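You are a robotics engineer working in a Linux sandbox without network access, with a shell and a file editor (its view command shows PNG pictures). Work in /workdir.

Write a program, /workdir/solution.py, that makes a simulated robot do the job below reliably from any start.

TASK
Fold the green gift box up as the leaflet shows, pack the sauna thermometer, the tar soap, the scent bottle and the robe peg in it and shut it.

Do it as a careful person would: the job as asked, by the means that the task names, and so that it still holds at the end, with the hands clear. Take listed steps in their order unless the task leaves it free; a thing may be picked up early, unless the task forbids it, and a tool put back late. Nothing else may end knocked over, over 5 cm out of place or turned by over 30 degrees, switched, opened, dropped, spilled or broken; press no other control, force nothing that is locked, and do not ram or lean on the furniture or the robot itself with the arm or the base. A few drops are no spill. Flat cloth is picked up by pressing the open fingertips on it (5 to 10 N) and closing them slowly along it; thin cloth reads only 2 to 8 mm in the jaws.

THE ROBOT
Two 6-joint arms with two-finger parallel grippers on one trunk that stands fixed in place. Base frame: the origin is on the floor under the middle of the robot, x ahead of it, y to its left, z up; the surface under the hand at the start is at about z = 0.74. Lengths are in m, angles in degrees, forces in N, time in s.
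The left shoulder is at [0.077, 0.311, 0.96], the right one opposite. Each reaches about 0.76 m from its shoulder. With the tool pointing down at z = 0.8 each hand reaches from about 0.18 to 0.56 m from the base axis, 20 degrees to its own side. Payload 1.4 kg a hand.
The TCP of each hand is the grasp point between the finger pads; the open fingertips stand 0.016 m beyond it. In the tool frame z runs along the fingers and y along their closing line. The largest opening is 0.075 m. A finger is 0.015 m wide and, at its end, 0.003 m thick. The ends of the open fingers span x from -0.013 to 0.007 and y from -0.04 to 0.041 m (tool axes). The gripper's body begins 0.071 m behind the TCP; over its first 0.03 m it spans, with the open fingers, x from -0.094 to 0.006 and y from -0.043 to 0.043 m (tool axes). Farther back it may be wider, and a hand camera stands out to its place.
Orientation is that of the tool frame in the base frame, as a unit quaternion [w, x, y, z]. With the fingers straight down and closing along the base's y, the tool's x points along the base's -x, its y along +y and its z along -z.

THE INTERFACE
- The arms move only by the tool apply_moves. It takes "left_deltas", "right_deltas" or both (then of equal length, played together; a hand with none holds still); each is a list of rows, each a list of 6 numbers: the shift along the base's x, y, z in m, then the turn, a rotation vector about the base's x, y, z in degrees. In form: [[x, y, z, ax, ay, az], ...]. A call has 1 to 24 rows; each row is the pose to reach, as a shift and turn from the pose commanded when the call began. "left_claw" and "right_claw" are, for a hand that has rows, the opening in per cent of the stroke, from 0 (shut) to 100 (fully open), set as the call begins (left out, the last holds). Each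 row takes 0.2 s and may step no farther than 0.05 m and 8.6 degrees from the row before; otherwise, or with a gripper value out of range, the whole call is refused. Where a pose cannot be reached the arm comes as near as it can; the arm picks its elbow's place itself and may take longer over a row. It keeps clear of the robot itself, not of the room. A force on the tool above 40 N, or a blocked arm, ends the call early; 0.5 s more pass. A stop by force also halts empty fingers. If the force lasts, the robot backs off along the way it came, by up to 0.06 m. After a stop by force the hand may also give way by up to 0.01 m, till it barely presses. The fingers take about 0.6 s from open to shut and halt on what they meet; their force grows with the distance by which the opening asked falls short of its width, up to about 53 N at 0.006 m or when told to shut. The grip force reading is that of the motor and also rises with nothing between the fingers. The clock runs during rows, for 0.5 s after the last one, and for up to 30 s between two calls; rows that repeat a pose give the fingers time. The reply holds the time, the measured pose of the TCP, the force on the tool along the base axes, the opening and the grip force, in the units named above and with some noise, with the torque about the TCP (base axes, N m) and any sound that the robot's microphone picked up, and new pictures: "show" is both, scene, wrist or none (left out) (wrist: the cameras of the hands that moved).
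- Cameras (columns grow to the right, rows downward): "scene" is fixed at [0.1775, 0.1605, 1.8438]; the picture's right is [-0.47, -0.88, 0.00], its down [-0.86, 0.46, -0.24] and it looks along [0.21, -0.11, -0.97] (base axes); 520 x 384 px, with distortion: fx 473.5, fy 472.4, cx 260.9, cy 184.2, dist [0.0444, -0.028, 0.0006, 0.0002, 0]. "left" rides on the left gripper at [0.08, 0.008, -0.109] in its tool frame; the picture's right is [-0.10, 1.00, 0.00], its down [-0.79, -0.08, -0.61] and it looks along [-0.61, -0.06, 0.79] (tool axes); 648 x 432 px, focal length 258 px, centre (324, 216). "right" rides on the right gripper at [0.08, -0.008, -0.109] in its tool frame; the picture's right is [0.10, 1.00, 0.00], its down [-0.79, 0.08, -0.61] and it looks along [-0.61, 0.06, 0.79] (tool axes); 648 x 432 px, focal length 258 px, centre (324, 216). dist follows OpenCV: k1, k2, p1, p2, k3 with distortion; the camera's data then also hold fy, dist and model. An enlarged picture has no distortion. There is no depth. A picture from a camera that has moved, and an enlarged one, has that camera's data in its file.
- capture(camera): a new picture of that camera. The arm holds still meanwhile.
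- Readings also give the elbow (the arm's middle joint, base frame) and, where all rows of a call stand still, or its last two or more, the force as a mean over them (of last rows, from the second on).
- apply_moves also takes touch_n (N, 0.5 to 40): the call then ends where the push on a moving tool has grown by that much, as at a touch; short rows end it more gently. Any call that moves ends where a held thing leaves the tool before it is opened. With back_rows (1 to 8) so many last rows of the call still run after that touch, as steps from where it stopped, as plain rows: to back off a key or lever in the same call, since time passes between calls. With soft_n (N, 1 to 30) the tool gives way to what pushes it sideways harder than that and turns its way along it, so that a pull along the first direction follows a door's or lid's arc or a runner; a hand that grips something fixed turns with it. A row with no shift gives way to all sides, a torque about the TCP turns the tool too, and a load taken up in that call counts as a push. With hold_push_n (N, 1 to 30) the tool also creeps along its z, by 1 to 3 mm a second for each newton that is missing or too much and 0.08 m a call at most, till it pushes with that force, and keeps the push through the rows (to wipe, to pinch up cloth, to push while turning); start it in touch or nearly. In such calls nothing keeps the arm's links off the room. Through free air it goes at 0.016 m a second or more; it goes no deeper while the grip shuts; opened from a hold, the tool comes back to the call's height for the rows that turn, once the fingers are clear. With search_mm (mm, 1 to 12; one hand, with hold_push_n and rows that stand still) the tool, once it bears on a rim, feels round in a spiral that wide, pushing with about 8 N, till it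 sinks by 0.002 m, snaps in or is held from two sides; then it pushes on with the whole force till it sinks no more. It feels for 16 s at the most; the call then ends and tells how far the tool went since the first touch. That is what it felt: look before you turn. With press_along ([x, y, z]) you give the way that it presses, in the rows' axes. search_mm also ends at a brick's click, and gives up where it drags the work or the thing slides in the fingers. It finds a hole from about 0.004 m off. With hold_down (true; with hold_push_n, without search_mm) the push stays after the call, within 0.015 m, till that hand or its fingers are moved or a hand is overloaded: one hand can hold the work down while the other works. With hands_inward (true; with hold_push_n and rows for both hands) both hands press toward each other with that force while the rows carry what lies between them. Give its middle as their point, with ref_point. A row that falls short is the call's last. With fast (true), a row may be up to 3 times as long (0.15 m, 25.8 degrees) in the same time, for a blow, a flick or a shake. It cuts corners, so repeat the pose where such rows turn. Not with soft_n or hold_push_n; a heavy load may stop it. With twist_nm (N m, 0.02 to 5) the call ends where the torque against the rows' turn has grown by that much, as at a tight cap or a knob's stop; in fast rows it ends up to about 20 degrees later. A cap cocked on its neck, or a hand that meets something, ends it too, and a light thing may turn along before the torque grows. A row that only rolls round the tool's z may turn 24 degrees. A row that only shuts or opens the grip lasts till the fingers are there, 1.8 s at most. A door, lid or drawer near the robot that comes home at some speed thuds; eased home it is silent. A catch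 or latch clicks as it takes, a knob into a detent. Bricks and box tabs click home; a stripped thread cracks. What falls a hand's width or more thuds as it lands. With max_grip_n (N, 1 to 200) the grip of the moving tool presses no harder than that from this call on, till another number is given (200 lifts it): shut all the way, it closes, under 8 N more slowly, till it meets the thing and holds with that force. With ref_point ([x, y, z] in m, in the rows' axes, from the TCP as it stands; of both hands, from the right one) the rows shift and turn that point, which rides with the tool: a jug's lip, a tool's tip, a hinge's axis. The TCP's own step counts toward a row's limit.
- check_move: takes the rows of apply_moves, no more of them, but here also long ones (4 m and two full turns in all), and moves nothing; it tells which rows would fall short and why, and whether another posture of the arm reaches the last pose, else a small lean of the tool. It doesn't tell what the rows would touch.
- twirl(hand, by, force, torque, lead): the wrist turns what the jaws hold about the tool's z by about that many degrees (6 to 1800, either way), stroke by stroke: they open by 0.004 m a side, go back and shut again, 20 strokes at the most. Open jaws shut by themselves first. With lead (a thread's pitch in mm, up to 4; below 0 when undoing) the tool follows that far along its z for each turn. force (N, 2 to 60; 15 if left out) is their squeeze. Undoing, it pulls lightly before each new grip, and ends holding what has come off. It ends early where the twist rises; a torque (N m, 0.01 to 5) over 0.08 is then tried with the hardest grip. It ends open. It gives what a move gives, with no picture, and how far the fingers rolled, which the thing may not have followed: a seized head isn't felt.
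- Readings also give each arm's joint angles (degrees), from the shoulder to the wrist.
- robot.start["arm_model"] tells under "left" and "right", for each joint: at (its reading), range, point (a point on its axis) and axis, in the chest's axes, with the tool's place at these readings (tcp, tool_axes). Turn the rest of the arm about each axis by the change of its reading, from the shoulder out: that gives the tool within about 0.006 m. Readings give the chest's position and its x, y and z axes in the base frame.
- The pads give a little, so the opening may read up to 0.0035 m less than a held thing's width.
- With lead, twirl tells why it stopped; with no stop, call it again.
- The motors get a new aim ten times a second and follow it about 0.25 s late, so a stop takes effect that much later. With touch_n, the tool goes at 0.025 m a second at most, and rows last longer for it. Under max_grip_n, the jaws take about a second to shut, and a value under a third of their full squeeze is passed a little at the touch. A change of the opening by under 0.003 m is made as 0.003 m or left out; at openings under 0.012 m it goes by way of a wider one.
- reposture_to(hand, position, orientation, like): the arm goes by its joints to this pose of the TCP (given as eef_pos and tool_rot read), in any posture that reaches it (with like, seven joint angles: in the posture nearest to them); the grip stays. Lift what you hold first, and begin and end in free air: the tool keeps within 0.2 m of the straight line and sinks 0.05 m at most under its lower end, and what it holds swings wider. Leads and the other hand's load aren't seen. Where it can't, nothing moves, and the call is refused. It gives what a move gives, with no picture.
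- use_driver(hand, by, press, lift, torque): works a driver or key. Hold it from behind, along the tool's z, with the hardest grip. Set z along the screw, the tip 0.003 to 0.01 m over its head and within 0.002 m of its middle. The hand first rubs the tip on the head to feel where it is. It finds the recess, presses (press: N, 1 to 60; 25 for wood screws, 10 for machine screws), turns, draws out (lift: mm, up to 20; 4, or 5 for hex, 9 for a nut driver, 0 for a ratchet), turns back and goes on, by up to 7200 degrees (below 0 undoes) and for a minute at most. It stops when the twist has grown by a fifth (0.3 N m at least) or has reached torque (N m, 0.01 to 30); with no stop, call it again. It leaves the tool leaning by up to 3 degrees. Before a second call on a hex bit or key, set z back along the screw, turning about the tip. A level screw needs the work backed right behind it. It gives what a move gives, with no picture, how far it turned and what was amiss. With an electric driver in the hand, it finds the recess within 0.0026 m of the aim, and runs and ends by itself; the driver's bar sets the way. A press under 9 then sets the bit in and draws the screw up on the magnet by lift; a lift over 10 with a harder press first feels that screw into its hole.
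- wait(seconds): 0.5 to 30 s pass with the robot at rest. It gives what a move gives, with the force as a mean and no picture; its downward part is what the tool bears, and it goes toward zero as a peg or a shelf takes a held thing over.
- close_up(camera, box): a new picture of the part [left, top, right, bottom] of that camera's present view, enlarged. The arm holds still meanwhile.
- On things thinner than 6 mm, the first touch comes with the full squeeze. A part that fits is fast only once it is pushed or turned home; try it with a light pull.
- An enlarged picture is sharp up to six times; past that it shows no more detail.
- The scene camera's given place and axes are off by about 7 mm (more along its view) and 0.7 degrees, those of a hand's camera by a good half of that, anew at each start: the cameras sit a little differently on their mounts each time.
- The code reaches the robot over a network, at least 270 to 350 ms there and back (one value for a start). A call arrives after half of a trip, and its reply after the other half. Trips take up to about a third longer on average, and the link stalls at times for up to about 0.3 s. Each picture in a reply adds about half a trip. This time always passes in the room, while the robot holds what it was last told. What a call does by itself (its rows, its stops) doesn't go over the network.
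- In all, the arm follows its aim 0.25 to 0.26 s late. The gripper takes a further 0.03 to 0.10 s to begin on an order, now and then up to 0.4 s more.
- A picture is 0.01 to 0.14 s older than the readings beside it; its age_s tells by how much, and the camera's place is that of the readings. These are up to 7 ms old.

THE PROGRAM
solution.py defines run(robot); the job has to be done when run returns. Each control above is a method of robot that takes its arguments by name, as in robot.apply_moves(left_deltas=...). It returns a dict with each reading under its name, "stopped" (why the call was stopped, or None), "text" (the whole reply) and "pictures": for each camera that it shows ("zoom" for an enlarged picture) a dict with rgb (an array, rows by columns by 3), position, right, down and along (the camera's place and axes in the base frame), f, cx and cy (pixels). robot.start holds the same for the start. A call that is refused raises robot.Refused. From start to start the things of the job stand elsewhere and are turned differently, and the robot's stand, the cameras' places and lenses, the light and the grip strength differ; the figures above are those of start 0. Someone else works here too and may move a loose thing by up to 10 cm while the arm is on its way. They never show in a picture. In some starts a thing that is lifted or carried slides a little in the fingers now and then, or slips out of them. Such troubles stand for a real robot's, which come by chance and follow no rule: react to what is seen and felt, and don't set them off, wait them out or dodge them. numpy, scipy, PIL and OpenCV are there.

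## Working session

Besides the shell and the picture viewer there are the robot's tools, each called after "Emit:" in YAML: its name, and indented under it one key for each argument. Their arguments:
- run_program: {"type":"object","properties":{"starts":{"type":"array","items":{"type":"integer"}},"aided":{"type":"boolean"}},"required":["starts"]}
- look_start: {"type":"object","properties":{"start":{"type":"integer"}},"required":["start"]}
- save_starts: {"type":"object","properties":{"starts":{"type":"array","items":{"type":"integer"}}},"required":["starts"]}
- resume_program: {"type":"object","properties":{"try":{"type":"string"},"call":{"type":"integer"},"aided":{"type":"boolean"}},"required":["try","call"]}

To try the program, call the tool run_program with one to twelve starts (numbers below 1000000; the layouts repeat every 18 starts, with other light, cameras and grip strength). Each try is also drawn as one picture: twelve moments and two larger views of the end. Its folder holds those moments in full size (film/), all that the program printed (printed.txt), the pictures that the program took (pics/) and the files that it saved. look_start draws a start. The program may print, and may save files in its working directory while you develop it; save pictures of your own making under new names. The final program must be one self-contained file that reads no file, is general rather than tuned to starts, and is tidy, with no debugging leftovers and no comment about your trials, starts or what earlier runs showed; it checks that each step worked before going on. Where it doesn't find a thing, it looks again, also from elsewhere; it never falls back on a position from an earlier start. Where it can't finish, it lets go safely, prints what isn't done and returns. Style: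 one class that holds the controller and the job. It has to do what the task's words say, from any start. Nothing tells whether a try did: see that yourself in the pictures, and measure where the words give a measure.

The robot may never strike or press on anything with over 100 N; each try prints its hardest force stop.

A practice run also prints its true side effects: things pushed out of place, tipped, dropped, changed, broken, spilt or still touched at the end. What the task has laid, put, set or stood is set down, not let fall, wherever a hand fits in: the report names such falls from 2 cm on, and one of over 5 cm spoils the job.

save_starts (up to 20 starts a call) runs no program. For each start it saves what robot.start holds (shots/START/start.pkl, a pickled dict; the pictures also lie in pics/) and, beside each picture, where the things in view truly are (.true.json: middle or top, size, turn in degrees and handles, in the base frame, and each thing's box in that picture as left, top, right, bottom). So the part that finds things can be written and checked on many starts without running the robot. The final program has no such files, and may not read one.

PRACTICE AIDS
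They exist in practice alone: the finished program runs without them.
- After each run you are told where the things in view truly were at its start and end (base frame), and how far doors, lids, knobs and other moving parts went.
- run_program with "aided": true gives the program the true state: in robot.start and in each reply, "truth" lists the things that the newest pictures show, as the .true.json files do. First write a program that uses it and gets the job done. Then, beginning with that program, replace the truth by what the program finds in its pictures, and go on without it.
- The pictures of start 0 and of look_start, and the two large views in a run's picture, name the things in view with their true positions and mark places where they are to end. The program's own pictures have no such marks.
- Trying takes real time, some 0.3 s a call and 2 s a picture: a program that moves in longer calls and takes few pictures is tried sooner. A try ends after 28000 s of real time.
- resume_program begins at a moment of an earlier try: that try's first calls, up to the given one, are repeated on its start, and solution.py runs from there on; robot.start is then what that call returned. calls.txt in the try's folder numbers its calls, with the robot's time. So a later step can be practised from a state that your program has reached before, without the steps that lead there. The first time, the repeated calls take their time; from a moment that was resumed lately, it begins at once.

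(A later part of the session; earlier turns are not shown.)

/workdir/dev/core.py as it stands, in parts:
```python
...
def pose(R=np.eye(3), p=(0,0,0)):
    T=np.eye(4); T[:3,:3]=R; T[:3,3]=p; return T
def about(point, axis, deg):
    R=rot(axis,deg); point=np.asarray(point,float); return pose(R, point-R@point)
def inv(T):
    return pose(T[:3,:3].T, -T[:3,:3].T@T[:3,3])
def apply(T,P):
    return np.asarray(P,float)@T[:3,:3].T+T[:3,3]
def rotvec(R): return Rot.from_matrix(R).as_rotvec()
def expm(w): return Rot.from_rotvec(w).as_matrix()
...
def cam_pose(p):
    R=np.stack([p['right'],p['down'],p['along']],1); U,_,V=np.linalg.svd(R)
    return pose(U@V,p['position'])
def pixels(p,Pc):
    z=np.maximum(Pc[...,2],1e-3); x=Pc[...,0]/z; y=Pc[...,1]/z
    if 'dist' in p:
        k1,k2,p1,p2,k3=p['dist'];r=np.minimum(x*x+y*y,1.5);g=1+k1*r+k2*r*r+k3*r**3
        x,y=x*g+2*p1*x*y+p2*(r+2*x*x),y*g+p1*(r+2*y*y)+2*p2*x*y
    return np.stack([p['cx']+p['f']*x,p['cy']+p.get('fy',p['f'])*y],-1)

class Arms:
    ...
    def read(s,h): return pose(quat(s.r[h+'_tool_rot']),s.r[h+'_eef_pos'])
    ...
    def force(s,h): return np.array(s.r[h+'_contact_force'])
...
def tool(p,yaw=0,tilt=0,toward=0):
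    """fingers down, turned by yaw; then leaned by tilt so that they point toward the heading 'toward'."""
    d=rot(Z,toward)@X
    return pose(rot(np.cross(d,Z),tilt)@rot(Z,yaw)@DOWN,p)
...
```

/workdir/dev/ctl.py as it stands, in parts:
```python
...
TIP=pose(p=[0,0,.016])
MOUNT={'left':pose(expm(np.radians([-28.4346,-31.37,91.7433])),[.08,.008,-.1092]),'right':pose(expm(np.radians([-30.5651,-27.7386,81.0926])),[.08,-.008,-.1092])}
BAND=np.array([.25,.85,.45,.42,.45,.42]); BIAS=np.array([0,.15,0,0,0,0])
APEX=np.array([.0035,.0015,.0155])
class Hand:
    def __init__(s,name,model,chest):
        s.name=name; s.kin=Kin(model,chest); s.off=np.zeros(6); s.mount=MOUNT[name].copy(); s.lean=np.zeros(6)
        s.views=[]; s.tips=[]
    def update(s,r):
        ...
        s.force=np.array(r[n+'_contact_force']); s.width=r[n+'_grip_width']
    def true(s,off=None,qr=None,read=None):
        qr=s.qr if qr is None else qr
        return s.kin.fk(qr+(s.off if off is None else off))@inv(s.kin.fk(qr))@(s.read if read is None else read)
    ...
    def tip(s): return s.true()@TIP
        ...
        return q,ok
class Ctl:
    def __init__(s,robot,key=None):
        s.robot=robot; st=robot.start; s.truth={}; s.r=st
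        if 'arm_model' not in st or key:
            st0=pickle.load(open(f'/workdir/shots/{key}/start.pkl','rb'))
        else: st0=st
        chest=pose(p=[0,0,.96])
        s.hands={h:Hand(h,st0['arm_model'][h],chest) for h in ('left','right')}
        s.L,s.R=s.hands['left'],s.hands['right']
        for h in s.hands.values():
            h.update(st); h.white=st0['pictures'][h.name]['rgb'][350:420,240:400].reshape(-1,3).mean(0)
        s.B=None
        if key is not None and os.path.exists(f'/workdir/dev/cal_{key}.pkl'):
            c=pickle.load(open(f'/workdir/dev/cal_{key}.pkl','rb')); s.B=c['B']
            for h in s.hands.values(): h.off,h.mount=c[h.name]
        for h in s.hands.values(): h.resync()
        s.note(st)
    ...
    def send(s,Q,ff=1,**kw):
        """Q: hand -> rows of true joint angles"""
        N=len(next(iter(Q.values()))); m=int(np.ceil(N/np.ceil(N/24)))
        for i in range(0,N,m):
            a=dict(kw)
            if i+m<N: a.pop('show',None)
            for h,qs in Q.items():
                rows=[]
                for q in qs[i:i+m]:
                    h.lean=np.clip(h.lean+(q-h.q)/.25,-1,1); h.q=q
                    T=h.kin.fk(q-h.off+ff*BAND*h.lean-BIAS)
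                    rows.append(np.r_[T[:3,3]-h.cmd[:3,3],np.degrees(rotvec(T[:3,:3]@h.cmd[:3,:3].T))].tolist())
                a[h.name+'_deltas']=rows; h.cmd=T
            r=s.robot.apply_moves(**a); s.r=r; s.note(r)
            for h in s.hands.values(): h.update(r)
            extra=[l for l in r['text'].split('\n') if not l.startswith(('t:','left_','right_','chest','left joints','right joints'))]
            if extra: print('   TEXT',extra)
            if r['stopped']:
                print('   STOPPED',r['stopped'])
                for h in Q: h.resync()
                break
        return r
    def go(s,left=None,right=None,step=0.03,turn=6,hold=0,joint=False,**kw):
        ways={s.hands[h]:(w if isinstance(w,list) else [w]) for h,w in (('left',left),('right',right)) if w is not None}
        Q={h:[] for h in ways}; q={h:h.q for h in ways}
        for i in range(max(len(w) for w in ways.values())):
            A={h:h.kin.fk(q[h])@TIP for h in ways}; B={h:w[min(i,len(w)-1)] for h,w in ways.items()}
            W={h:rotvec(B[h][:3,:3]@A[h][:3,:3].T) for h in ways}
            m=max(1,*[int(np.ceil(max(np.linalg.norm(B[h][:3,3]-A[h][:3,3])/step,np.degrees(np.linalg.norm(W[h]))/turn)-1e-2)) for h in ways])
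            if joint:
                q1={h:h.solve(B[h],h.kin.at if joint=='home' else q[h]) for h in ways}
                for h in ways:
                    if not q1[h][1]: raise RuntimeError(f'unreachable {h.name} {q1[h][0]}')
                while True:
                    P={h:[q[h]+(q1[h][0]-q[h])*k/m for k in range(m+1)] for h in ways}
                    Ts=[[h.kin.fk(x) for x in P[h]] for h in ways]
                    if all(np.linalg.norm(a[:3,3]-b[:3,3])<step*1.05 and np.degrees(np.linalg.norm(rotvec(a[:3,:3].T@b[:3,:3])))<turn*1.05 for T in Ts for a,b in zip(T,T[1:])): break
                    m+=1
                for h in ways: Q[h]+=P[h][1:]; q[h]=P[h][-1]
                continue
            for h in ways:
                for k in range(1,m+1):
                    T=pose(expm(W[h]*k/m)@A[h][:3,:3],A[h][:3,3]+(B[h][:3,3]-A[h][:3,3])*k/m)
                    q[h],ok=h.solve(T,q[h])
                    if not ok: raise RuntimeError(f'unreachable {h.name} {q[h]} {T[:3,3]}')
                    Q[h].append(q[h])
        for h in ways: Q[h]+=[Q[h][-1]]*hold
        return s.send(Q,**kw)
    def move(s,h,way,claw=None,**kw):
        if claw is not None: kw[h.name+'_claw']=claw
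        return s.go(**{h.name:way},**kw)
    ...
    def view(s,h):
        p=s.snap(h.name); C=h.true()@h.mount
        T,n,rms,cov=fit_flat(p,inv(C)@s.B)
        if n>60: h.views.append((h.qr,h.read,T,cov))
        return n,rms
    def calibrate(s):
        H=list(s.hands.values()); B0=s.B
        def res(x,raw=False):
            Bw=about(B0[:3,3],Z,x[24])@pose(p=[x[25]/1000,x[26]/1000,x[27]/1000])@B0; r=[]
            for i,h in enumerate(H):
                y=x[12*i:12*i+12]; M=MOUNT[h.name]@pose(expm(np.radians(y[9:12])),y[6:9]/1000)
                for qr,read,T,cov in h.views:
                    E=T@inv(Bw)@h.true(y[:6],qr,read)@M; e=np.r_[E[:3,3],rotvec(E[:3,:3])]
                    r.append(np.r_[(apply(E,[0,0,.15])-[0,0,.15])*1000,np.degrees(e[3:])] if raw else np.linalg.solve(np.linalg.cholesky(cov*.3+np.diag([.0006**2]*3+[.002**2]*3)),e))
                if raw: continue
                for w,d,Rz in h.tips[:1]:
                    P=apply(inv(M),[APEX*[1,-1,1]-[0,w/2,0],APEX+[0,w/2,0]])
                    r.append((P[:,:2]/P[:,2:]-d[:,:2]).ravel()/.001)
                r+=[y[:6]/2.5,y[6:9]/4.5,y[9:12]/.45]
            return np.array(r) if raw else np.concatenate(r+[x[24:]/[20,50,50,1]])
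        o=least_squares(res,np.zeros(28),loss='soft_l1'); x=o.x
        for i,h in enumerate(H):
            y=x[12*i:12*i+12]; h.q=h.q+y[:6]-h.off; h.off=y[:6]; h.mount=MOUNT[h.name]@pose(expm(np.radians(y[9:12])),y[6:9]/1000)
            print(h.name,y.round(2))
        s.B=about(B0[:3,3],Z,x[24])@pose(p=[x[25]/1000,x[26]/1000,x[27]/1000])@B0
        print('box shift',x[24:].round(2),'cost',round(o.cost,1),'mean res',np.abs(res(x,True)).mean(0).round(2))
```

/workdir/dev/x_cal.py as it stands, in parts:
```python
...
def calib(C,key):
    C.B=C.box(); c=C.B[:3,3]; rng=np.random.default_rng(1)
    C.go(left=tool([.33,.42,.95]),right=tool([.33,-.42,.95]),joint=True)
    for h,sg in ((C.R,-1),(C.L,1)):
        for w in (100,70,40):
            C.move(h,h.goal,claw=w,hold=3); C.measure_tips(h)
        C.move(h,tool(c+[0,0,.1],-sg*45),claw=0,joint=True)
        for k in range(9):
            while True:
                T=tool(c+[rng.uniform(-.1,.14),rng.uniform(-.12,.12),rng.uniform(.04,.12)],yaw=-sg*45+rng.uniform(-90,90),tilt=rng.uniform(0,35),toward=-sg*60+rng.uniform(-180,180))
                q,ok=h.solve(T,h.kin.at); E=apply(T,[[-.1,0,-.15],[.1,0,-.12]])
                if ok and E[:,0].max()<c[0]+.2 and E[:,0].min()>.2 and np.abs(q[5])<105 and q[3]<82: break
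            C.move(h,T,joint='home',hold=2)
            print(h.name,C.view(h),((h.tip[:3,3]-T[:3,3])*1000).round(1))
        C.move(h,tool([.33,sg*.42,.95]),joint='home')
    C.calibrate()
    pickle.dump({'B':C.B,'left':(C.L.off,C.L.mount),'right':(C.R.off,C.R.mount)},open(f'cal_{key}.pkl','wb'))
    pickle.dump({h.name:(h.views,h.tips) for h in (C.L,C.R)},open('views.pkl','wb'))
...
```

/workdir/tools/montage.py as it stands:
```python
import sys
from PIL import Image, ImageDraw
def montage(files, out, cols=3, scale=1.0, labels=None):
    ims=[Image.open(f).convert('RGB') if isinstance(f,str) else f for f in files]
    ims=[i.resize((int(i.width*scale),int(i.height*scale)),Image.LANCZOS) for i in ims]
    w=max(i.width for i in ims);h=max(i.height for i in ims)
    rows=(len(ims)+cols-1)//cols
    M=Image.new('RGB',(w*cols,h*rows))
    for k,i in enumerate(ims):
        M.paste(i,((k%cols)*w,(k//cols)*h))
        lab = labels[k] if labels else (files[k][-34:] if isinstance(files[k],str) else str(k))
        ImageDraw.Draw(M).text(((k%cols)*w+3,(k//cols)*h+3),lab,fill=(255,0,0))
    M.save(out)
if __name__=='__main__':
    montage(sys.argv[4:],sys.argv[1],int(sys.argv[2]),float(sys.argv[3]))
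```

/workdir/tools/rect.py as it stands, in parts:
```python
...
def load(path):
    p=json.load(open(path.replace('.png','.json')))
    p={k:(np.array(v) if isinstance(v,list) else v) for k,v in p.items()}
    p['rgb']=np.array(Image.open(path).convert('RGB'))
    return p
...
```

Emit:
run_program:
  starts: [0]
  aided: true

```text
start 0: the program ran to its end; ended at 167 s after 76 calls; force stops 0; side effects: none; picture: runs/007_start0/film.png
truly, at the start (base frame, m): green gift box middle [0.347, 0.009, 0.741], turned -166.0 degrees; sauna thermometer middle [0.52, 0.206, 0.752], turned 115.0 degrees; green gift box inside top [0.348, 0.008, 0.743], turned -166.0 degrees; tar soap middle [0.466, 0.365, 0.752], turned -55.0 degrees; scent bottle middle [0.255, -0.38, 0.752], turned -120.0 degrees; robe peg middle [0.385, -0.379, 0.755], turned 104.0 degrees; green gift box lid middle [0.396, -0.191, 0.741], turned to 0.0 degrees (shut 90.0, open 0.0); green gift box right lid wing middle [0.285, -0.222, 0.741], turned to 0.0 degrees (shut 90.0, open 0.0); green gift box back wall middle [0.372, -0.094, 0.741], turned to -0.0 degrees (shut 90.0, open 0.0); green gift box right back ear middle [0.25, -0.123, 0.741], turned to 0.0 degrees (shut 90.0, open 0.0); green gift box lid flap middle [0.419, -0.284, 0.741], turned to 0.0 degrees (shut 90.0, open 0.0); green gift box left lid wing middle [0.509, -0.167, 0.741], turned to 0.0 degrees (shut 90.0, open 0.0); green gift box left back ear middle [0.494, -0.063, 0.741], turned to 0.0 degrees (shut 90.0, open 0.0); green gift box right side middle [0.225, -0.021, 0.741], turned to 0.0 degrees (shut 90.0, open 0.0); green gift box left side middle [0.469, 0.039, 0.741], turned to 0.0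 degrees (shut 90.0, open 0.0); green gift box front wall middle [0.322, 0.112, 0.741], turned to -0.0 degrees (shut 90.0, open 0.0)
truly, at the end (base frame, m): green gift box middle [0.347, 0.009, 0.741], turned -166.0 degrees; sauna thermometer middle [0.52, 0.206, 0.752], turned 115.0 degrees; green gift box inside top [0.348, 0.008, 0.743], turned -166.0 degrees; tar soap middle [0.466, 0.365, 0.752], turned -55.0 degrees; scent bottle middle [0.255, -0.38, 0.752], turned -120.0 degrees; robe peg middle [0.385, -0.379, 0.755], turned 104.0 degrees; green gift box lid flap middle [0.419, -0.284, 0.741], turned to 0.0 degrees (shut 90.0, open 0.0); green gift box right lid wing middle [0.285, -0.222, 0.742], turned to 0.0 degrees (shut 90.0, open 0.0); green gift box lid middle [0.396, -0.191, 0.742], turned to -0.0 degrees (shut 90.0, open 0.0); green gift box inner wall middle [0.309, 0.165, 0.742], turned to -0.0 degrees (shut 90.0, open 0.0); green gift box wall top middle [0.316, 0.139, 0.742], turned to -0.0 degrees (shut 90.0, open 0.0); green gift box left lid wing middle [0.509, -0.167, 0.742], turned to 0.0 degrees (shut 90.0, open 0.0); green gift box right back ear middle [0.25, -0.123, 0.742], turned to 0.0 degrees (shut 90.0, open 0.0); green gift box left front ear middle [0.444, 0.143, 0.742], turned to -0.0 degrees (shut 90.0, open 0.0); green gift box front wall middle [0.322, 0.112, 0.742], turned to 0.0 degrees (shut 90.0, open 0.0); green gift box back wall middle [0.372, -0.094, 0.742], turned to 0.0 degrees (shut 90.0, open 0.0)
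truly, parts that move: green gift box lid turns from 90 (shut) to 0 (open) degrees: 0 at the start, 0 to 0 on the way, -0 at the end; green gift box right lid wing turns from 90 (shut) to 0 (open) degrees: 0 at the start, 0 to 0 on the way, 0 at the end; green gift box back wall turns from 90 (shut) to 0 (open) degrees: -0 at the start, -0 to -0 on the way, 0 at the end; green gift box right back ear turns from 90 (shut) to 0 (open) degrees: 0 at the start, 0 to 0 on the way, 0 at the end; green gift box lid flap turns from 90 (shut) to 0 (open) degrees: 0 at the start, 0 to 0 on the way, 0 at the end; green gift box left lid wing turns from 90 (shut) to 0 (open) degrees: 0 at the start, 0 to 0 on the way, 0 at the end; green gift box left back ear turns from 90 (shut) to 0 (open) degrees: 0 at the start, 0 to 0 on the way, 0 at the end; green gift box right side turns from 90 (shut) to 0 (open) degrees: 0 at the start, 0 to 0 on the way, 0 at the end
right (np.int64(148), np.float64(0.1942837154530248)) [-0.4  1.1  2.1]
right (np.int64(162), np.float64(0.16772884852452155)) [ 0.4 -0.4 -0.2]
right (np.int64(179), np.float64(0.19163521635233782)) [-0.5 -0.5  0.8]
right (np.int64(392), np.float64(0.25168413261922284)) [ 0.4 -0.6  0.3]
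right (np.int64(323), np.float64(0.21880357620608962)) [-1.1 -1.3 -1.3]
right (np.int64(192), np.float64(0.17174830454395718)) [-1.9 -1.7 -0.7]
right (np.int64(246), np.float64(0.2302342508077588)) [-0.   0.8  2.6]
right (np.int64(277), np.float64(0.24515473152076106)) [-1.  -0.6 -0.7]
right (np.int64(202), np.float64(0.16671370835268806)) [-0.7 -1.1 -0.3]
left (np.int64(230), np.float64(0.20380820330530341)) [-0.5 -0.8  0.4]
left (np.int64(229), np.float64(0.19911349017950625)) [-0.7  0.5  0.3]
left (np.int64(271), np.float64(0.17751349496005578)) [ 0.4 -0.4  0.7]
left (np.int64(222), np.float64(0.17347967385765267)) [-1.2  0.6 -0.6]
left (np.int64(166), np.float64(0.18721952434639802)) [-0.4  0.2  0.2]
left (np.int64(238), np.float64(0.26358386294848424)) [-1.  -0.4 -1.1]
left (np.int64(262), np.float64(0.22810646910456628)) [-1.7  1.2 -0.1]
left (np.int64(356), np.float64(0.2477533141283464)) [ 0.4 -1.3  0.9]
left (np.int64(188), np.float64(0.15698741688401702)) [-0.8  0.2  0.1]
left [ 1.89  0.28 -0.11 -1.31  2.6   1.03  1.59  4.69 -8.32 -0.16 -0.11 -0.16]
right [-0.95  0.12  0.65  0.98  0.91 -1.5  -1.67  0.53 -2.53  0.02  0.36 -0.01]
box shift [-1.44 -1.21 -6.44 -0.  ] cost 108.4 mean res [1.04 1.29 0.62 0.2  0.14 0.15]
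right 0.01 [-2.4  2.2 11.3] [-1.   0.3  1. ]
right 0.006 [-2.3  2.1  6.6] [0.2 0.9 0.4]
right 0.003 [-2.6  2.2  3.6] [ 0.  -0.5  1.3]
right 0 [-2.7  2.2  2.3] [0.1 0.1 3.7]
right -0.005 [-2.6  2.2  1.9] [-1.4 -0.4  5.7]
right -0.01 [-2.5  2.1  1.6] [-2.1 -1.6  7. ]
right -0.02 [-2.7  2.3  1.1] [-3.3 -2.9 11.7]
right -0.03 [-2.5  2.2  0.4] [-2.5 -2.6 13.8]
right 0.01 [-2.5  1.7 10. ] [ 0.   0.8 -2. ]
left 0.01 [-1.9 -1.5 10.9] [-0.4  0.   1. ]
left 0.006 [-2.  -1.5  6.1] [0.4 0.  0.9]
left 0.003 [-1.9 -1.7  3.4] [0.6 0.4 0. ]
left 0 [-1.9 -1.2  1. ] [-1.7  0.5  3.2]
left -0.005 [-2.  -1.4  0.7] [-0.5  1.9  4. ]
left -0.01 [-2.3 -1.4  0.4] [-1.5  1.8  6.9]
left -0.02 [-2.3 -1.4 -0. ] [-1.1  1.4 10.3]
left -0.03 [-2.3 -1.3 -0.6] [-3.9  3.9 15.1]
left 0.01 [-2.2 -1.2  9.7] [-0.8  1.1 -0.8]
```

```bash
cd /workdir; head -24 runs/007*/printed.txt; cp runs/007*/cal_0.pkl dev/; python3 - <<'EOF'
import pickle,numpy as np,glob
V=pickle.load(open(glob.glob('/workdir/runs/007*/views.pkl')[0],'rb'))
for h,(v,t) in V.items():
    w=np.array([a[0] for a in t]); s=np.array([np.linalg.norm(a[1][0]-a[1][1]) for a in t])
    k,b=np.polyfit(w,s,1); print(h,w,s,'depth',1/k,'extra',b/k, t[0][2].round(3).ravel())
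EOF
```

```text
right (np.int64(148), np.float64(0.1942837154530248)) [-0.4  1.1  2.1]
right (np.int64(162), np.float64(0.16772884852452155)) [ 0.4 -0.4 -0.2]
right (np.int64(179), np.float64(0.19163521635233782)) [-0.5 -0.5  0.8]
right (np.int64(392), np.float64(0.25168413261922284)) [ 0.4 -0.6  0.3]
right (np.int64(323), np.float64(0.21880357620608962)) [-1.1 -1.3 -1.3]
right (np.int64(192), np.float64(0.17174830454395718)) [-1.9 -1.7 -0.7]
right (np.int64(246), np.float64(0.2302342508077588)) [-0.   0.8  2.6]
right (np.int64(277), np.float64(0.24515473152076106)) [-1.  -0.6 -0.7]
right (np.int64(202), np.float64(0.16671370835268806)) [-0.7 -1.1 -0.3]
left (np.int64(230), np.float64(0.20380820330530341)) [-0.5 -0.8  0.4]
left (np.int64(229), np.float64(0.19911349017950625)) [-0.7  0.5  0.3]
left (np.int64(271), np.float64(0.17751349496005578)) [ 0.4 -0.4  0.7]
left (np.int64(222), np.float64(0.17347967385765267)) [-1.2  0.6 -0.6]
left (np.int64(166), np.float64(0.18721952434639802)) [-0.4  0.2  0.2]
left (np.int64(238), np.float64(0.26358386294848424)) [-1.  -0.4 -1.1]
left (np.int64(262), np.float64(0.22810646910456628)) [-1.7  1.2 -0.1]
left (np.int64(356), np.float64(0.2477533141283464)) [ 0.4 -1.3  0.9]
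left (np.int64(188), np.float64(0.15698741688401702)) [-0.8  0.2  0.1]
left [ 1.89  0.28 -0.11 -1.31  2.6   1.03  1.59  4.69 -8.32 -0.16 -0.11 -0.16]
right [-0.95  0.12  0.65  0.98  0.91 -1.5  -1.67  0.53 -2.53  0.02  0.36 -0.01]
box shift [-1.44 -1.21 -6.44 -0.  ] cost 108.4 mean res [1.04 1.29 0.62 0.2  0.14 0.15]
right 0.01 [-2.4  2.2 11.3] [-1.   0.3  1. ]
right 0.006 [-2.3  2.1  6.6] [0.2 0.9 0.4]
right 0.003 [-2.6  2.2  3.6] [ 0.  -0.5  1.3]
left [0.0749 0.053  0.03  ] [0.51899192 0.28925601 0.21278398] depth 0.14726364563480493 extra -0.0025130395403291507 [ 1.    -0.001 -0.001  0.001  1.     0.002  0.001 -0.002  1.   ]
right [0.0749 0.053  0.03  ] [0.53504854 0.38458216 0.22935543] depth 0.14689003808590645 extra 0.003624872274317562 [ 1.    -0.003 -0.001  0.003  1.     0.     0.001 -0.     1.   ]
```

```bash
cd /workdir; sed -i 's/h.views.append((h.qr,h.read,T,cov))/h.views.append((h.qr,h.read,T,cov,h.lean.copy()))/; s/for qr,read,T,cov in h.views/for qr,read,T,cov,lean in h.views/; s/APEX=np.array(\[.0035,.0015,.0155\])/APEX=np.array([.0045,.0018,.0145])/' dev/ctl.py
python3 - <<'EOF'
s=open('/workdir/dev/x_cal.py').read()
s=s.replace("range(9)","range(20)").replace("(100,70,40)","(100,)").replace("print(h.name,C.view(h),((h.tip[:3,3]-T[:3,3])*1000).round(1))","C.view(h)")
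s=s[:s.index("    for h,sg in ((C.R,-1),(C.L,1)):\n        p=apply")]
s+='''    for h,sg in ((C.R,-1),(C.L,1)):
      for pb in ([0,0,0],[-.13,.07,0],[-.165,.07,0]):
        p=apply(C.B,pb)
        C.move(h,tool(p+[0,0,.03],-sg*45),joint='home')
        o=[]
        for z in (.006,-.003,-.008,-.02):
            C.move(h,tool(p+[0,0,z],-sg*45),step=.003,hold=2)
            o.append((round((h.tip[2,3]-p[2])*1000,1).item(),h.force[2].item()))
        print(h.name,pb,o)
        C.move(h,tool(p+[0,0,.03],-sg*45))
      C.move(h,tool([.33,sg*.42,.95]),joint='home')
'''
open('/workdir/dev/x_cal.py','w').write(s)
EOF
cp dev/x_cal.py solution.py
```

```text
(no output)
```

Emit:
run_program:
  starts: [0]
  aided: true

```text
start 0: the program crashed; ended at 230 s after 101 calls; force stops 0; side effects: none; picture: runs/008_start0/film.png
truly, at the start (base frame, m): green gift box middle [0.347, 0.009, 0.741], turned -166.0 degrees; sauna thermometer middle [0.52, 0.206, 0.752], turned 115.0 degrees; green gift box inside top [0.348, 0.008, 0.743], turned -166.0 degrees; tar soap middle [0.466, 0.365, 0.752], turned -55.0 degrees; scent bottle middle [0.255, -0.38, 0.752], turned -120.0 degrees; robe peg middle [0.385, -0.379, 0.755], turned 104.0 degrees; green gift box lid middle [0.396, -0.191, 0.741], turned to 0.0 degrees (shut 90.0, open 0.0); green gift box right lid wing middle [0.285, -0.222, 0.741], turned to 0.0 degrees (shut 90.0, open 0.0); green gift box back wall middle [0.372, -0.094, 0.741], turned to -0.0 degrees (shut 90.0, open 0.0); green gift box right back ear middle [0.25, -0.123, 0.741], turned to 0.0 degrees (shut 90.0, open 0.0); green gift box lid flap middle [0.419, -0.284, 0.741], turned to 0.0 degrees (shut 90.0, open 0.0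); green gift box left lid wing middle [0.509, -0.167, 0.741], turned to 0.0 degrees (shut 90.0, open 0.0); green gift box left back ear middle [0.494, -0.063, 0.741], turned to 0.0 degrees (shut 90.0, open 0.0); green gift box right side middle [0.225, -0.021, 0.741], turned to 0.0 degrees (shut 90.0, open 0.0); green gift box left side middle [0.469, 0.039, 0.741], turned to 0.0 degrees (shut 90.0, open 0.0); green gift box front wall middle [0.322, 0.112, 0.741], turned to -0.0 degrees (shut 90.0, open 0.0)
truly, at the end (base frame, m): green gift box middle [0.347, 0.009, 0.741], turned -166.0 degrees; sauna thermometer middle [0.52, 0.206, 0.752], turned 115.0 degrees; green gift box inside top [0.348, 0.008, 0.743], turned -166.0 degrees; tar soap middle [0.466, 0.365, 0.752], turned -55.0 degrees; scent bottle middle [0.255, -0.38, 0.752], turned -120.0 degrees; robe peg middle [0.385, -0.379, 0.755], turned 104.0 degrees; green gift box front wall middle [0.322, 0.112, 0.742], turned to 0.0 degrees (shut 90.0, open 0.0); green gift box back wall middle [0.372, -0.094, 0.742], turned to 0.0 degrees (shut 90.0, open 0.0); green gift box right side middle [0.225, -0.021, 0.742], turned to 0.0 degrees (shut 90.0, open 0.0); green gift box left side middle [0.469, 0.039, 0.742], turned to 0.0 degrees (shut 90.0, open 0.0); green gift box wall top middle [0.316, 0.139, 0.742], turned to -0.0 degrees (shut 90.0, open 0.0); green gift box inner wall middle [0.309, 0.165, 0.742], turned to -0.0 degrees (shut 90.0, open 0.0); green gift box right front ear middle [0.2, 0.084, 0.742], turned to 0.0 degrees (shut 90.0, open 0.0); green gift box right back ear middle [0.25, -0.123, 0.742], turned to 0.0 degrees (shut 90.0, open 0.0); green gift box left front ear middle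 [0.444, 0.143, 0.742], turned to 0.0 degrees (shut 90.0, open 0.0); green gift box left back ear middle [0.494, -0.063, 0.742], turned to 0.0 degrees (shut 90.0, open 0.0)
truly, parts that move: green gift box lid turns from 90 (shut) to 0 (open) degrees: 0 at the start, 0 to 0 on the way, 0 at the end; green gift box right lid wing turns from 90 (shut) to 0 (open) degrees: 0 at the start, 0 to 0 on the way, 0 at the end; green gift box back wall turns from 90 (shut) to 0 (open) degrees: -0 at the start, -0 to -0 on the way, 0 at the end; green gift box right back ear turns from 90 (shut) to 0 (open) degrees: 0 at the start, 0 to 0 on the way, 0 at the end; green gift box lid flap turns from 90 (shut) to 0 (open) degrees: 0 at the start, 0 to 0 on the way, 0 at the end; green gift box left lid wing turns from 90 (shut) to 0 (open) degrees: 0 at the start, 0 to 0 on the way, 0 at the end; green gift box left back ear turns from 90 (shut) to 0 (open) degrees: 0 at the start, 0 to 0 on the way, 0 at the end; green gift box right side turns from 90 (shut) to 0 (open) degrees: 0 at the start, 0 to 0 on the way, 0 at the end
left [ 1.92  0.3  -0.1  -1.07  2.45  0.99  1.61  4.09 -8.69 -0.26  0.12 -0.21]
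right [-0.72  0.4   0.34  1.12  0.8  -1.68 -1.54  0.43 -3.8   0.08  0.09  0.1 ]
box shift [-1.38 -2.19 -5.38  0.47] cost 177.3 mean res [0.99 0.85 0.72 0.19 0.15 0.17]
right [0, 0, 0] [(6.8, 0.7), (0.8, 4.7), (0.5, 5.0), (-0.3, 9.8)]
Traceback (most recent call last):
  File "solution.py", line 26, in run
    C.move(h,tool(p+[0,0,.03],-sg*45),joint='home')
    ~~~~~~^^^^^^^^^^^^^^^^^^^^^^^^^^^^^^^^^^^^^^^^^
  File "/workdir/dev/ctl.py", line 105, in move
    return s.go(**{h.name:way},**kw)
           ~~~~^^^^^^^^^^^^^^^^^^^^^
  File "/workdir/dev/ctl.py", line 87, in go
    if not q1[h][1]: raise RuntimeError(f'unreachable {h.name} {q1[h][0]}')
                     ^^^^^^^^^^^^^^^^^^^^^^^^^^^^^^^^^^^^^^^^^^^^^^^^^^^^^^
RuntimeError: unreachable right [ 32.7888  78.6176  22.      78.5752  90.0073 -12.2458]
```

```bash
cd /workdir; cat > dev/cal4.py <<'EOF'
import sys,glob; sys.path.insert(0,'/workdir/dev')
from ctl import *
V=pickle.load(open(glob.glob(f'/workdir/runs/{sys.argv[1]}*/views.pkl')[0],'rb'))
st=pickle.load(open(f'/workdir/shots/{sys.argv[2]}/start.pkl','rb'))
import json
b=[t for t in json.load(open(f'/workdir/shots/{sys.argv[2]}/pics/000_scene.true.json'))['things'] if t['name']=='green gift box'][0]
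B0=pose(rot(Z,b['yaw']),[*b['centre'][:2],.74])
for name,(views,tips) in V.items():
    K=Kin(st['arm_model'][name],pose(p=[0,0,.96]))
    pre=[]
    for qr,read,T,cov,lean in views:
        F,p,a=K.fk(qr,True)
        coms=[(p[1]+p[2])/2,(p[2]+p[3])/2,p[4],apply(F,[-.044,0,-.1])]; ms=[1.4,1.0,.7,.7]; first=[1,2,3,5]
        tau=np.array([sum(a[j]@np.cross(c-p[j],[0,0,-9.81*m]) for c,m,f in zip(coms,ms,first) if f>=j) for j in range(6)])
        pre.append((inv(F)@read,tau,np.linalg.inv(np.linalg.cholesky(cov*.3+np.diag([.0004**2]*3+[.001**2]*3)))))
    for use in ('','w','t','l','s','wl','ls','lsp','wtlsp'):
        def res(x,raw=False):
            M=MOUNT[name]@pose(expm(np.radians(x[9:12])),x[6:9]/1000); r=[]
            Bw=about(B0[:3,3],Z,x[12])@pose(p=x[13:16]/1000)@B0
            for (qr,read,T,cov,lean),(D,tau,Wt) in zip(views,pre):
                dq=x[:6]+('l' in use)*x[19:25]*lean+('s' in use)*x[25:31]*tau+('p' in use)*x[31:37]*np.tanh(tau/.05)
                E=T@inv(Bw)@K.fk(qr+dq)@D@pose(p=('t' in use)*x[16:19]/1000)@M; e=np.r_[E[:3,3],rotvec(E[:3,:3])]
                r.append(np.r_[(apply(E,[0,0,.15])-[0,0,.15])*1000,np.degrees(e[3:])] if raw else Wt@e)
            if raw: return np.array(r)
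            w,d,_=tips[0]; P=apply(inv(M),[APEX*[1,-1,1]-[0,w/2,0],APEX+[0,w/2,0]])
            return np.concatenate(r+[(P[:,:2]/P[:,2:]-d[:,:2]).ravel()/.001,x[:6]/2.5,x[6:9]/4.5,x[9:12]/.45,x[12:16]/([5,20,20,20] if 'w' in use else [.3,.3,.3,.3]),x[16:19]/10,x[19:]/1])
        o=least_squares(res,np.zeros(37),loss='soft_l1'); x=o.x
        print(name,use,'cost %.0f'%o.cost,np.sqrt((res(x,True)**2).mean(0)).round(2),'off',x[:6].round(1),*([f'w{x[12:16].round(1)}'] if 'w' in use else []),*([f't{x[16:19].round(1)}'] if 't' in use else []),*([f'l{x[19:25].round(2)}'] if 'l' in use else []),*([f's{x[25:31].round(2)}'] if 's' in use else []),*([f'p{x[31:].round(2)}'] if 'p' in use else []))
EOF
python3 dev/cal4.py 008 0
```

```text
left  cost 148 [1.05 0.77 0.71 0.23 0.15 0.23] off [ 1.2 -0.1  0.7 -1.5  2.5  0.7]
left w cost 145 [1.05 0.77 0.72 0.24 0.15 0.23] off [ 0.5 -0.   0.5 -1.4  2.5  0.6] w[-0.3  4.1  3.3  0.2]
left t cost 142 [1.03 0.71 0.71 0.23 0.15 0.23] off [ 1.2 -0.   0.7 -1.6  2.5  0.7] t[ 1.3 -0.1 -2.4]
left l cost 110 [0.73 0.41 0.55 0.19 0.12 0.15] off [ 1.1  0.2  0.4 -1.5  2.5  0.9] l[-0.13 -0.03 -0.03 -0.12 -0.06 -0.04]
left s cost 122 [0.97 0.66 0.7  0.14 0.16 0.19] off [ 1.2 -0.8  1.  -1.6  2.5  0.8] s[-0.    0.05 -0.04  0.66 -0.07 -0.  ]
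left wl cost 101 [0.72 0.35 0.54 0.2  0.13 0.14] off [ 0.5  0.6 -0.2 -1.3  2.5  0.8] w[-0.3  5.6  1.6 -0.4] l[-0.15 -0.03 -0.   -0.11 -0.06 -0.04]
left ls cost 85 [0.65 0.48 0.45 0.13 0.13 0.11] off [ 1.2 -1.1  1.2 -1.6  2.4  0.9] l[-0.14 -0.04  0.01 -0.04 -0.08 -0.02] s[ 0.    0.1  -0.12  0.76 -0.22 -0.02]
left lsp cost 85 [0.65 0.48 0.45 0.13 0.13 0.11] off [ 1.2 -0.9  0.9 -1.6  2.4  0.9] l[-0.14 -0.04  0.   -0.03 -0.07 -0.03] s[ 0.    0.09 -0.09  0.7  -0.51 -0.02] p[-0.   -0.14  0.14  0.03  0.06 -0.37]
left wtlsp cost 65 [0.53 0.35 0.38 0.14 0.14 0.1 ] off [ 0.5 -0.4  0.2 -1.3  2.4  0.8] w[-0.1  5.   1.9 -1.5] t[ 1.8 -0.   0.6] l[-0.15 -0.03  0.02 -0.04 -0.08 -0.02] s[-0.    0.08 -0.08  0.79 -0.43 -0.02] p[ 0.   -0.07  0.03  0.02  0.1  -0.37]
right  cost 189 [1.07 1.16 0.88 0.26 0.22 0.2 ] off [ 0.1  0.5  0.2  1.1  0.8 -2.1]
right w cost 160 [0.92 1.25 0.76 0.26 0.22 0.21] off [-0.1  0.1  0.5  1.2  0.8 -2. ] w[-0.6 -6.1 -3.2  2.2]
right t cost 171 [1.13 1.06 0.78 0.26 0.22 0.2 ] off [ 0.1  0.6 -0.1  1.3  0.7 -1.9] t[ 2.3  0.1 -0.2]
right l cost 135 [0.76 0.76 0.72 0.21 0.16 0.18] off [ 0.1  0.7 -0.   1.1  0.8 -2. ] l[-0.19 -0.12 -0.1  -0.04 -0.08 -0.07]
right s cost 173 [0.95 1.08 0.95 0.19 0.18 0.19] off [ 0.2 -0.2  0.3  1.   0.8 -1.9] s[-0.    0.05 -0.02  0.67  0.34 -0.  ]
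right wl cost 111 [0.63 0.9  0.63 0.22 0.15 0.17] off [-0.1  0.4  0.2  1.2  0.8 -1.9] w[-0.6 -5.1 -2.5  1.9] l[-0.17 -0.1  -0.11 -0.04 -0.08 -0.09]
right ls cost 122 [0.71 0.67 0.69 0.16 0.14 0.18] off [ 0.1  0.3  0.   1.1  0.8 -2. ] l[-0.18 -0.1  -0.07  0.01 -0.08 -0.07] s[ 0.    0.03 -0.04  0.56  0.24 -0.01]
right lsp cost 121 [0.72 0.67 0.68 0.16 0.13 0.17] off [ 0.1  0.3  0.   1.1  0.8 -2. ] l[-0.18 -0.1  -0.07 -0.01 -0.07 -0.07] s[ 0.    0.02 -0.03  0.37 -0.17 -0.01] p[-0.    0.04  0.    0.08  0.08 -0.12]
right wtlsp cost 73 [0.67 0.56 0.5  0.15 0.12 0.14] off [-0.1 -1.   0.8  1.8  0.8 -1.9] w[-0.4 -5.5 -3.1  4.3] t[1.8 0.2 0.8] l[-0.15 -0.07 -0.02  0.   -0.06 -0.07] s[-0.    0.1  -0.22  0.88 -0.16 -0.01] p[ 0.   -0.15  0.12 -0.01  0.09 -0.1 ]
```

```bash
cd /workdir; python3 - <<'EOF'
import sys; sys.path[:0]=['/workdir/dev','/workdir/tools']
from boxmodel import *
import pickle,json
from PIL import Image
from montage import montage
ims=[]
def line(im,p,a,b,c,k):
    P=np.linspace(a,b,20); u=pixels(p,apply(inv(cam_pose(p)),P))*k
    cv2.polylines(im,[u.astype(np.int32)],False,c,1)
for s in (2,6,7,9,14,16):
    p=pickle.load(open(f'shots/{s}/start.pkl','rb'))['pictures']['scene']
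    k=1.25; im=cv2.resize(p['rgb'],None,fx=k,fy=k)
    x0,x1,y,z0,z1=-.11,.14,.40,.85,.893
    for z in (z0,z1):
        c=[(x0,-y,z),(x1,-y,z),(x1,y,z),(x0,y,z)]
        for i in range(4): line(im,p,c[i],c[(i+1)%4],(255,255,0) if z==z1 else (0,255,255),k)
    ims.append(Image.fromarray(im))
montage(ims,'view/a.png',3)
for s in range(18):
    seen={}
    for c in ['scene','left','right']:
        for t in json.load(open(f'shots/{s}/pics/000_{c}.true.json'))['things']: seen[t['name']]=t
    print(s,seen['green gift box']['centre'][:2],seen['green gift box']['yaw'],[(n,t['centre'],t['size'],t['yaw'],t['tilt']) for n,t in seen.items() if 'green' not in n and n not in ('sauna thermometer', 'tar soap', 'scent bottle', 'robe peg')])
EOF
```

```text
0 [0.347, 0.009] -166.0 []
1 [0.334, -0.017] -4.0 []
2 [0.35, 0.085] 165.0 []
3 [0.283, 0.065] 171.0 []
4 [0.392, -0.123] 171.0 []
5 [0.439, 0.141] 165.0 []
6 [0.339, 0.028] -161.0 []
7 [0.347, 0.041] -173.0 []
8 [0.41, 0.033] -175.0 []
9 [0.319, -0.081] -179.0 []
10 [0.371, -0.048] -178.0 []
11 [0.365, -0.073] 163.0 []
12 [0.404, 0.191] -172.0 []
13 [0.316, -0.011] 172.0 []
14 [0.365, -0.029] -174.0 []
15 [0.414, 0.114] 165.0 []
16 [0.424, -0.039] 161.0 []
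17 [0.257, 0.26] -121.0 []
```

View /workdir/view/a.png

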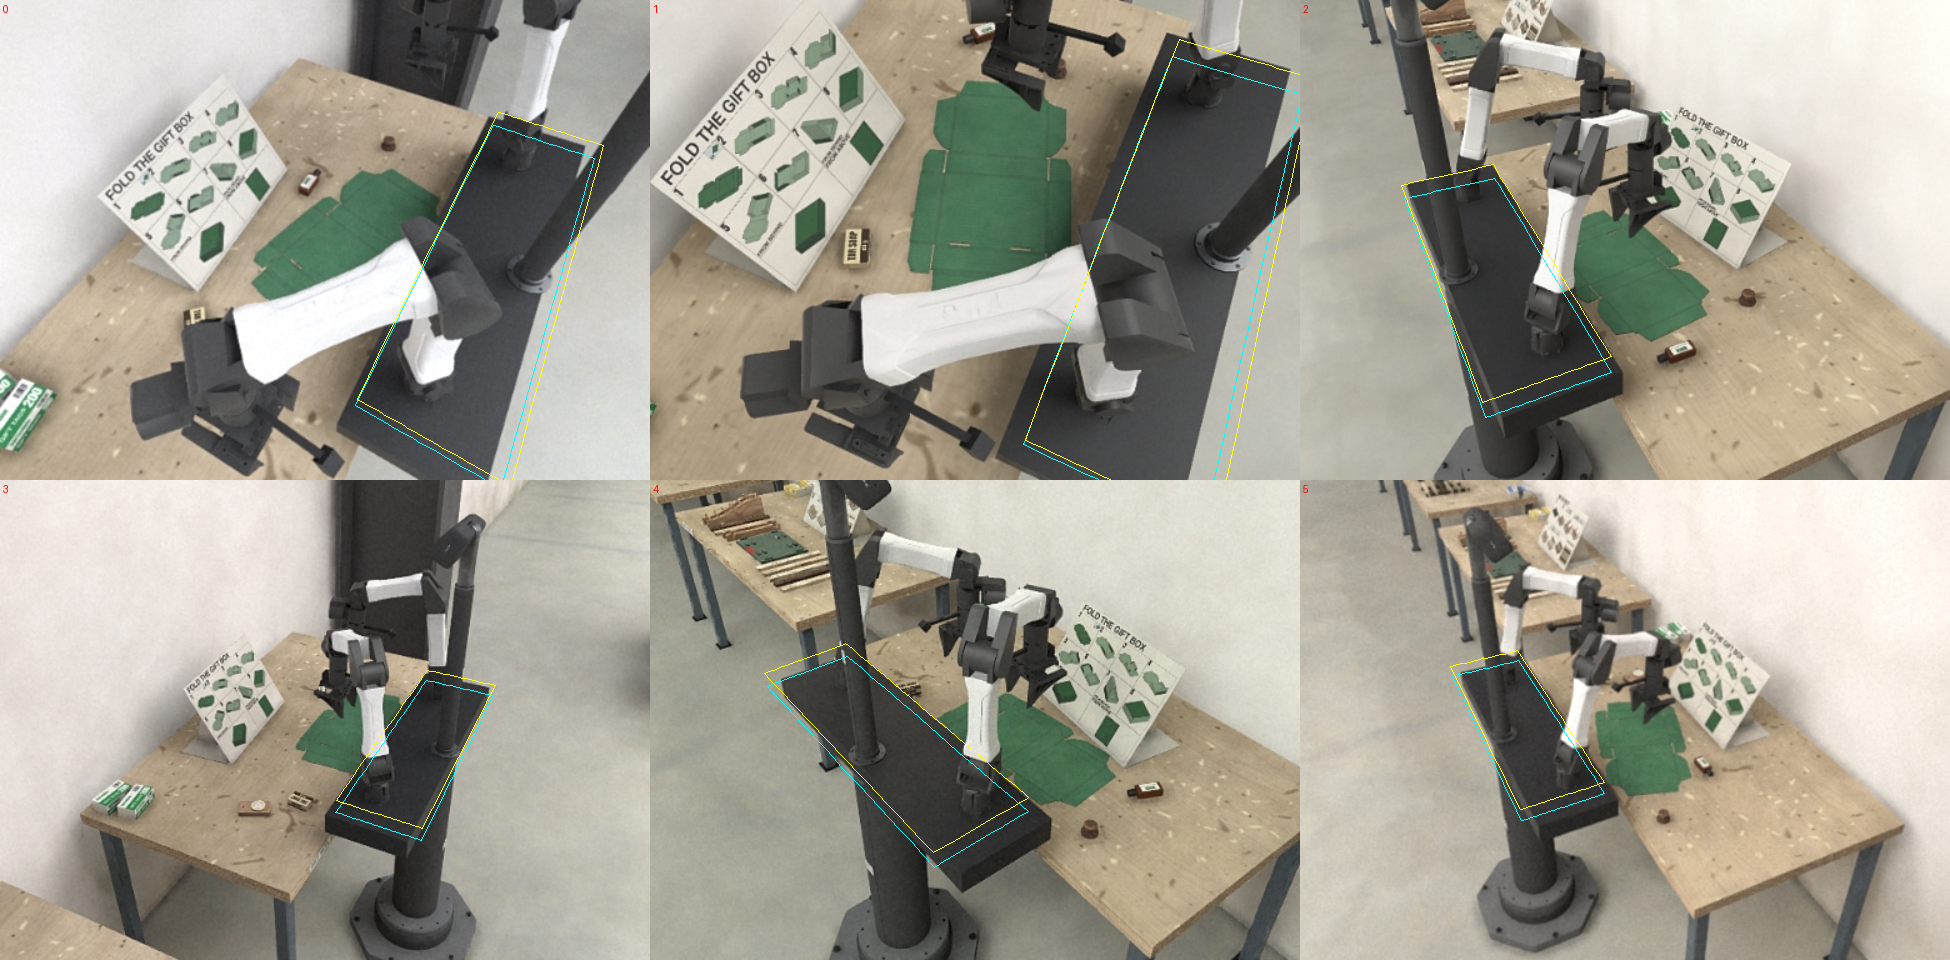

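```bash
cd /workdir; python3 - <<'EOF'
s=open('dev/ctl.py').read()
s=s.replace("APEX=np.array([.0045,.0018,.0145])","APEX=np.array([.0063,.0018,.0152]); PLAY=np.array([.15,.06,.04,.04,.07,.05])")
a=s.index("    def true(s,off=None"); b=s.index("class Ctl:")
s=s[:a]+'''    def sag(s,q):
        T,p,a=s.kin.fk(q,True); d=np.zeros(6)
        d[3]=.7*a[3]@np.cross(p[4]+apply(T,[-.044,0,-.1])-2*p[3],[0,0,-9.81*.7])
        return d
    def state(s):
        return s.qr+s.sag(s.qr)-PLAY*s.lean, inv(s.kin.fk(s.qr))@s.read
    def true(s):
        q,D=s.state()
        return pose(p=s.shift)@s.kin.fk(q+s.off)@D
    @property
    def tip(s): return s.true()@TIP
    def resync(s):
        s.cmd=s.read.copy(); s.lean[:]=0; s.q=s.state()[0]+s.off
    def fk(s,q): return pose(p=s.shift)@s.kin.fk(q)@TIP
    @property
    def goal(s): return s.fk(s.q)
    def solve(s,T,q=None):
        q,e,er=s.kin.ik(pose(p=-s.shift)@T@inv(TIP),s.q if q is None else q)
        ok=e<.001 and er<.3 and ((q-s.off>s.kin.rng[:,0]+2)&(q-s.off<s.kin.rng[:,1]-2)).all()
        return q,ok
'''+s[b:]
s=s.replace("s.views=[]; s.tips=[]","s.views=[]; s.tips=[]; s.shift=np.zeros(3)")
s=s.replace("h.off,h.mount=c[h.name]","h.off,h.mount,h.shift=c[h.name]")
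s=s.replace("T=h.kin.fk(q-h.off+ff*BAND*h.lean-BIAS)","T=h.kin.fk(q-h.off-h.sag(q)+ff*(BAND+PLAY)*h.lean-BIAS)")
s=s.replace("A={h:h.kin.fk(q[h])@TIP for h in ways}","A={h:h.fk(q[h]) for h in ways}")
s=s.replace("h.views.append((h.qr,h.read,T,cov,h.lean.copy()))","h.views.append((*h.state(),T,cov))")
a=s.index("    def calibrate(s):")
s=s[:a]+'''    def calibrate(s):
        H=list(s.hands.values()); B0=s.B
        def res(x,raw=False):
            Bw=about(B0[:3,3],Z,x[30])@pose(p=[x[31]/1000,x[32]/1000,0])@B0; r=[]
            for i,h in enumerate(H):
                y=x[15*i:15*i+15]; M=MOUNT[h.name]@pose(expm(np.radians(y[9:12])),y[6:9]/1000); A=inv(Bw)@pose(p=y[12:]/1000)
                for q,D,T,cov in h.views:
                    E=T@A@h.kin.fk(q+y[:6])@D@M; e=np.r_[E[:3,3],rotvec(E[:3,:3])]
                    r.append(np.r_[(apply(E,[0,0,.15])-[0,0,.15])*1000,np.degrees(e[3:])] if raw else np.linalg.solve(np.linalg.cholesky(cov*.3+np.diag([.0005**2]*3+[.0015**2]*3)),e))
                if raw: continue
                for w,d,Rz in h.tips[:1]:
                    P=apply(inv(M),[APEX*[1,-1,1]-[0,w/2,0],APEX+[0,w/2,0]])
                    r.append((P[:,:2]/P[:,2:]-d[:,:2]).ravel()/.001)
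                r+=[y[:6]/2.5,y[6:9]/4.5,y[9:12]/.45,y[12:]/5]
            return np.array(r) if raw else np.concatenate(r+[x[30:]/s.boxprior])
        o=least_squares(res,np.zeros(33),loss='soft_l1'); x=o.x
        for i,h in enumerate(H):
            y=x[15*i:15*i+15]; h.q=h.q+y[:6]-h.off; h.off=y[:6]; h.shift=y[12:]/1000; h.mount=MOUNT[h.name]@pose(expm(np.radians(y[9:12])),y[6:9]/1000)
            print(h.name,y.round(2))
        s.B=about(B0[:3,3],Z,x[30])@pose(p=[x[31]/1000,x[32]/1000,0])@B0
        print('box shift',x[30:].round(2),'cost',round(o.cost,1),'mean res',np.abs(res(x,True)).mean(0).round(2))
'''
s=s.replace("        s.B=None\n","        s.B=None; s.boxprior=np.array([.2,.2,.2])\n")
open('dev/ctl.py','w').write(s)
s=open('dev/x_cal.py').read()
s=s.replace("(C.L.off,C.L.mount)","(C.L.off,C.L.mount,C.L.shift)").replace("(C.R.off,C.R.mount)","(C.R.off,C.R.mount,C.R.shift)").replace("range(20)","range(12)")
s=s.replace("for pb in ([0,0,0],[-.13,.07,0],[-.165,.07,0]):","for pb in ([0,0,0],[0,.30,0],[0,.35,0]) if sg<0 else ([0,0,0],[0,-.16,0],[0,-.21,0]):").replace(",-sg*45),step",",-sg*20),step").replace("[0,0,.03],-sg*45)","[0,0,.04],-sg*20)")
open('dev/x_cal.py','w').write(s)
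EOF
cp dev/x_cal.py solution.py
```

```text
(no output)
```

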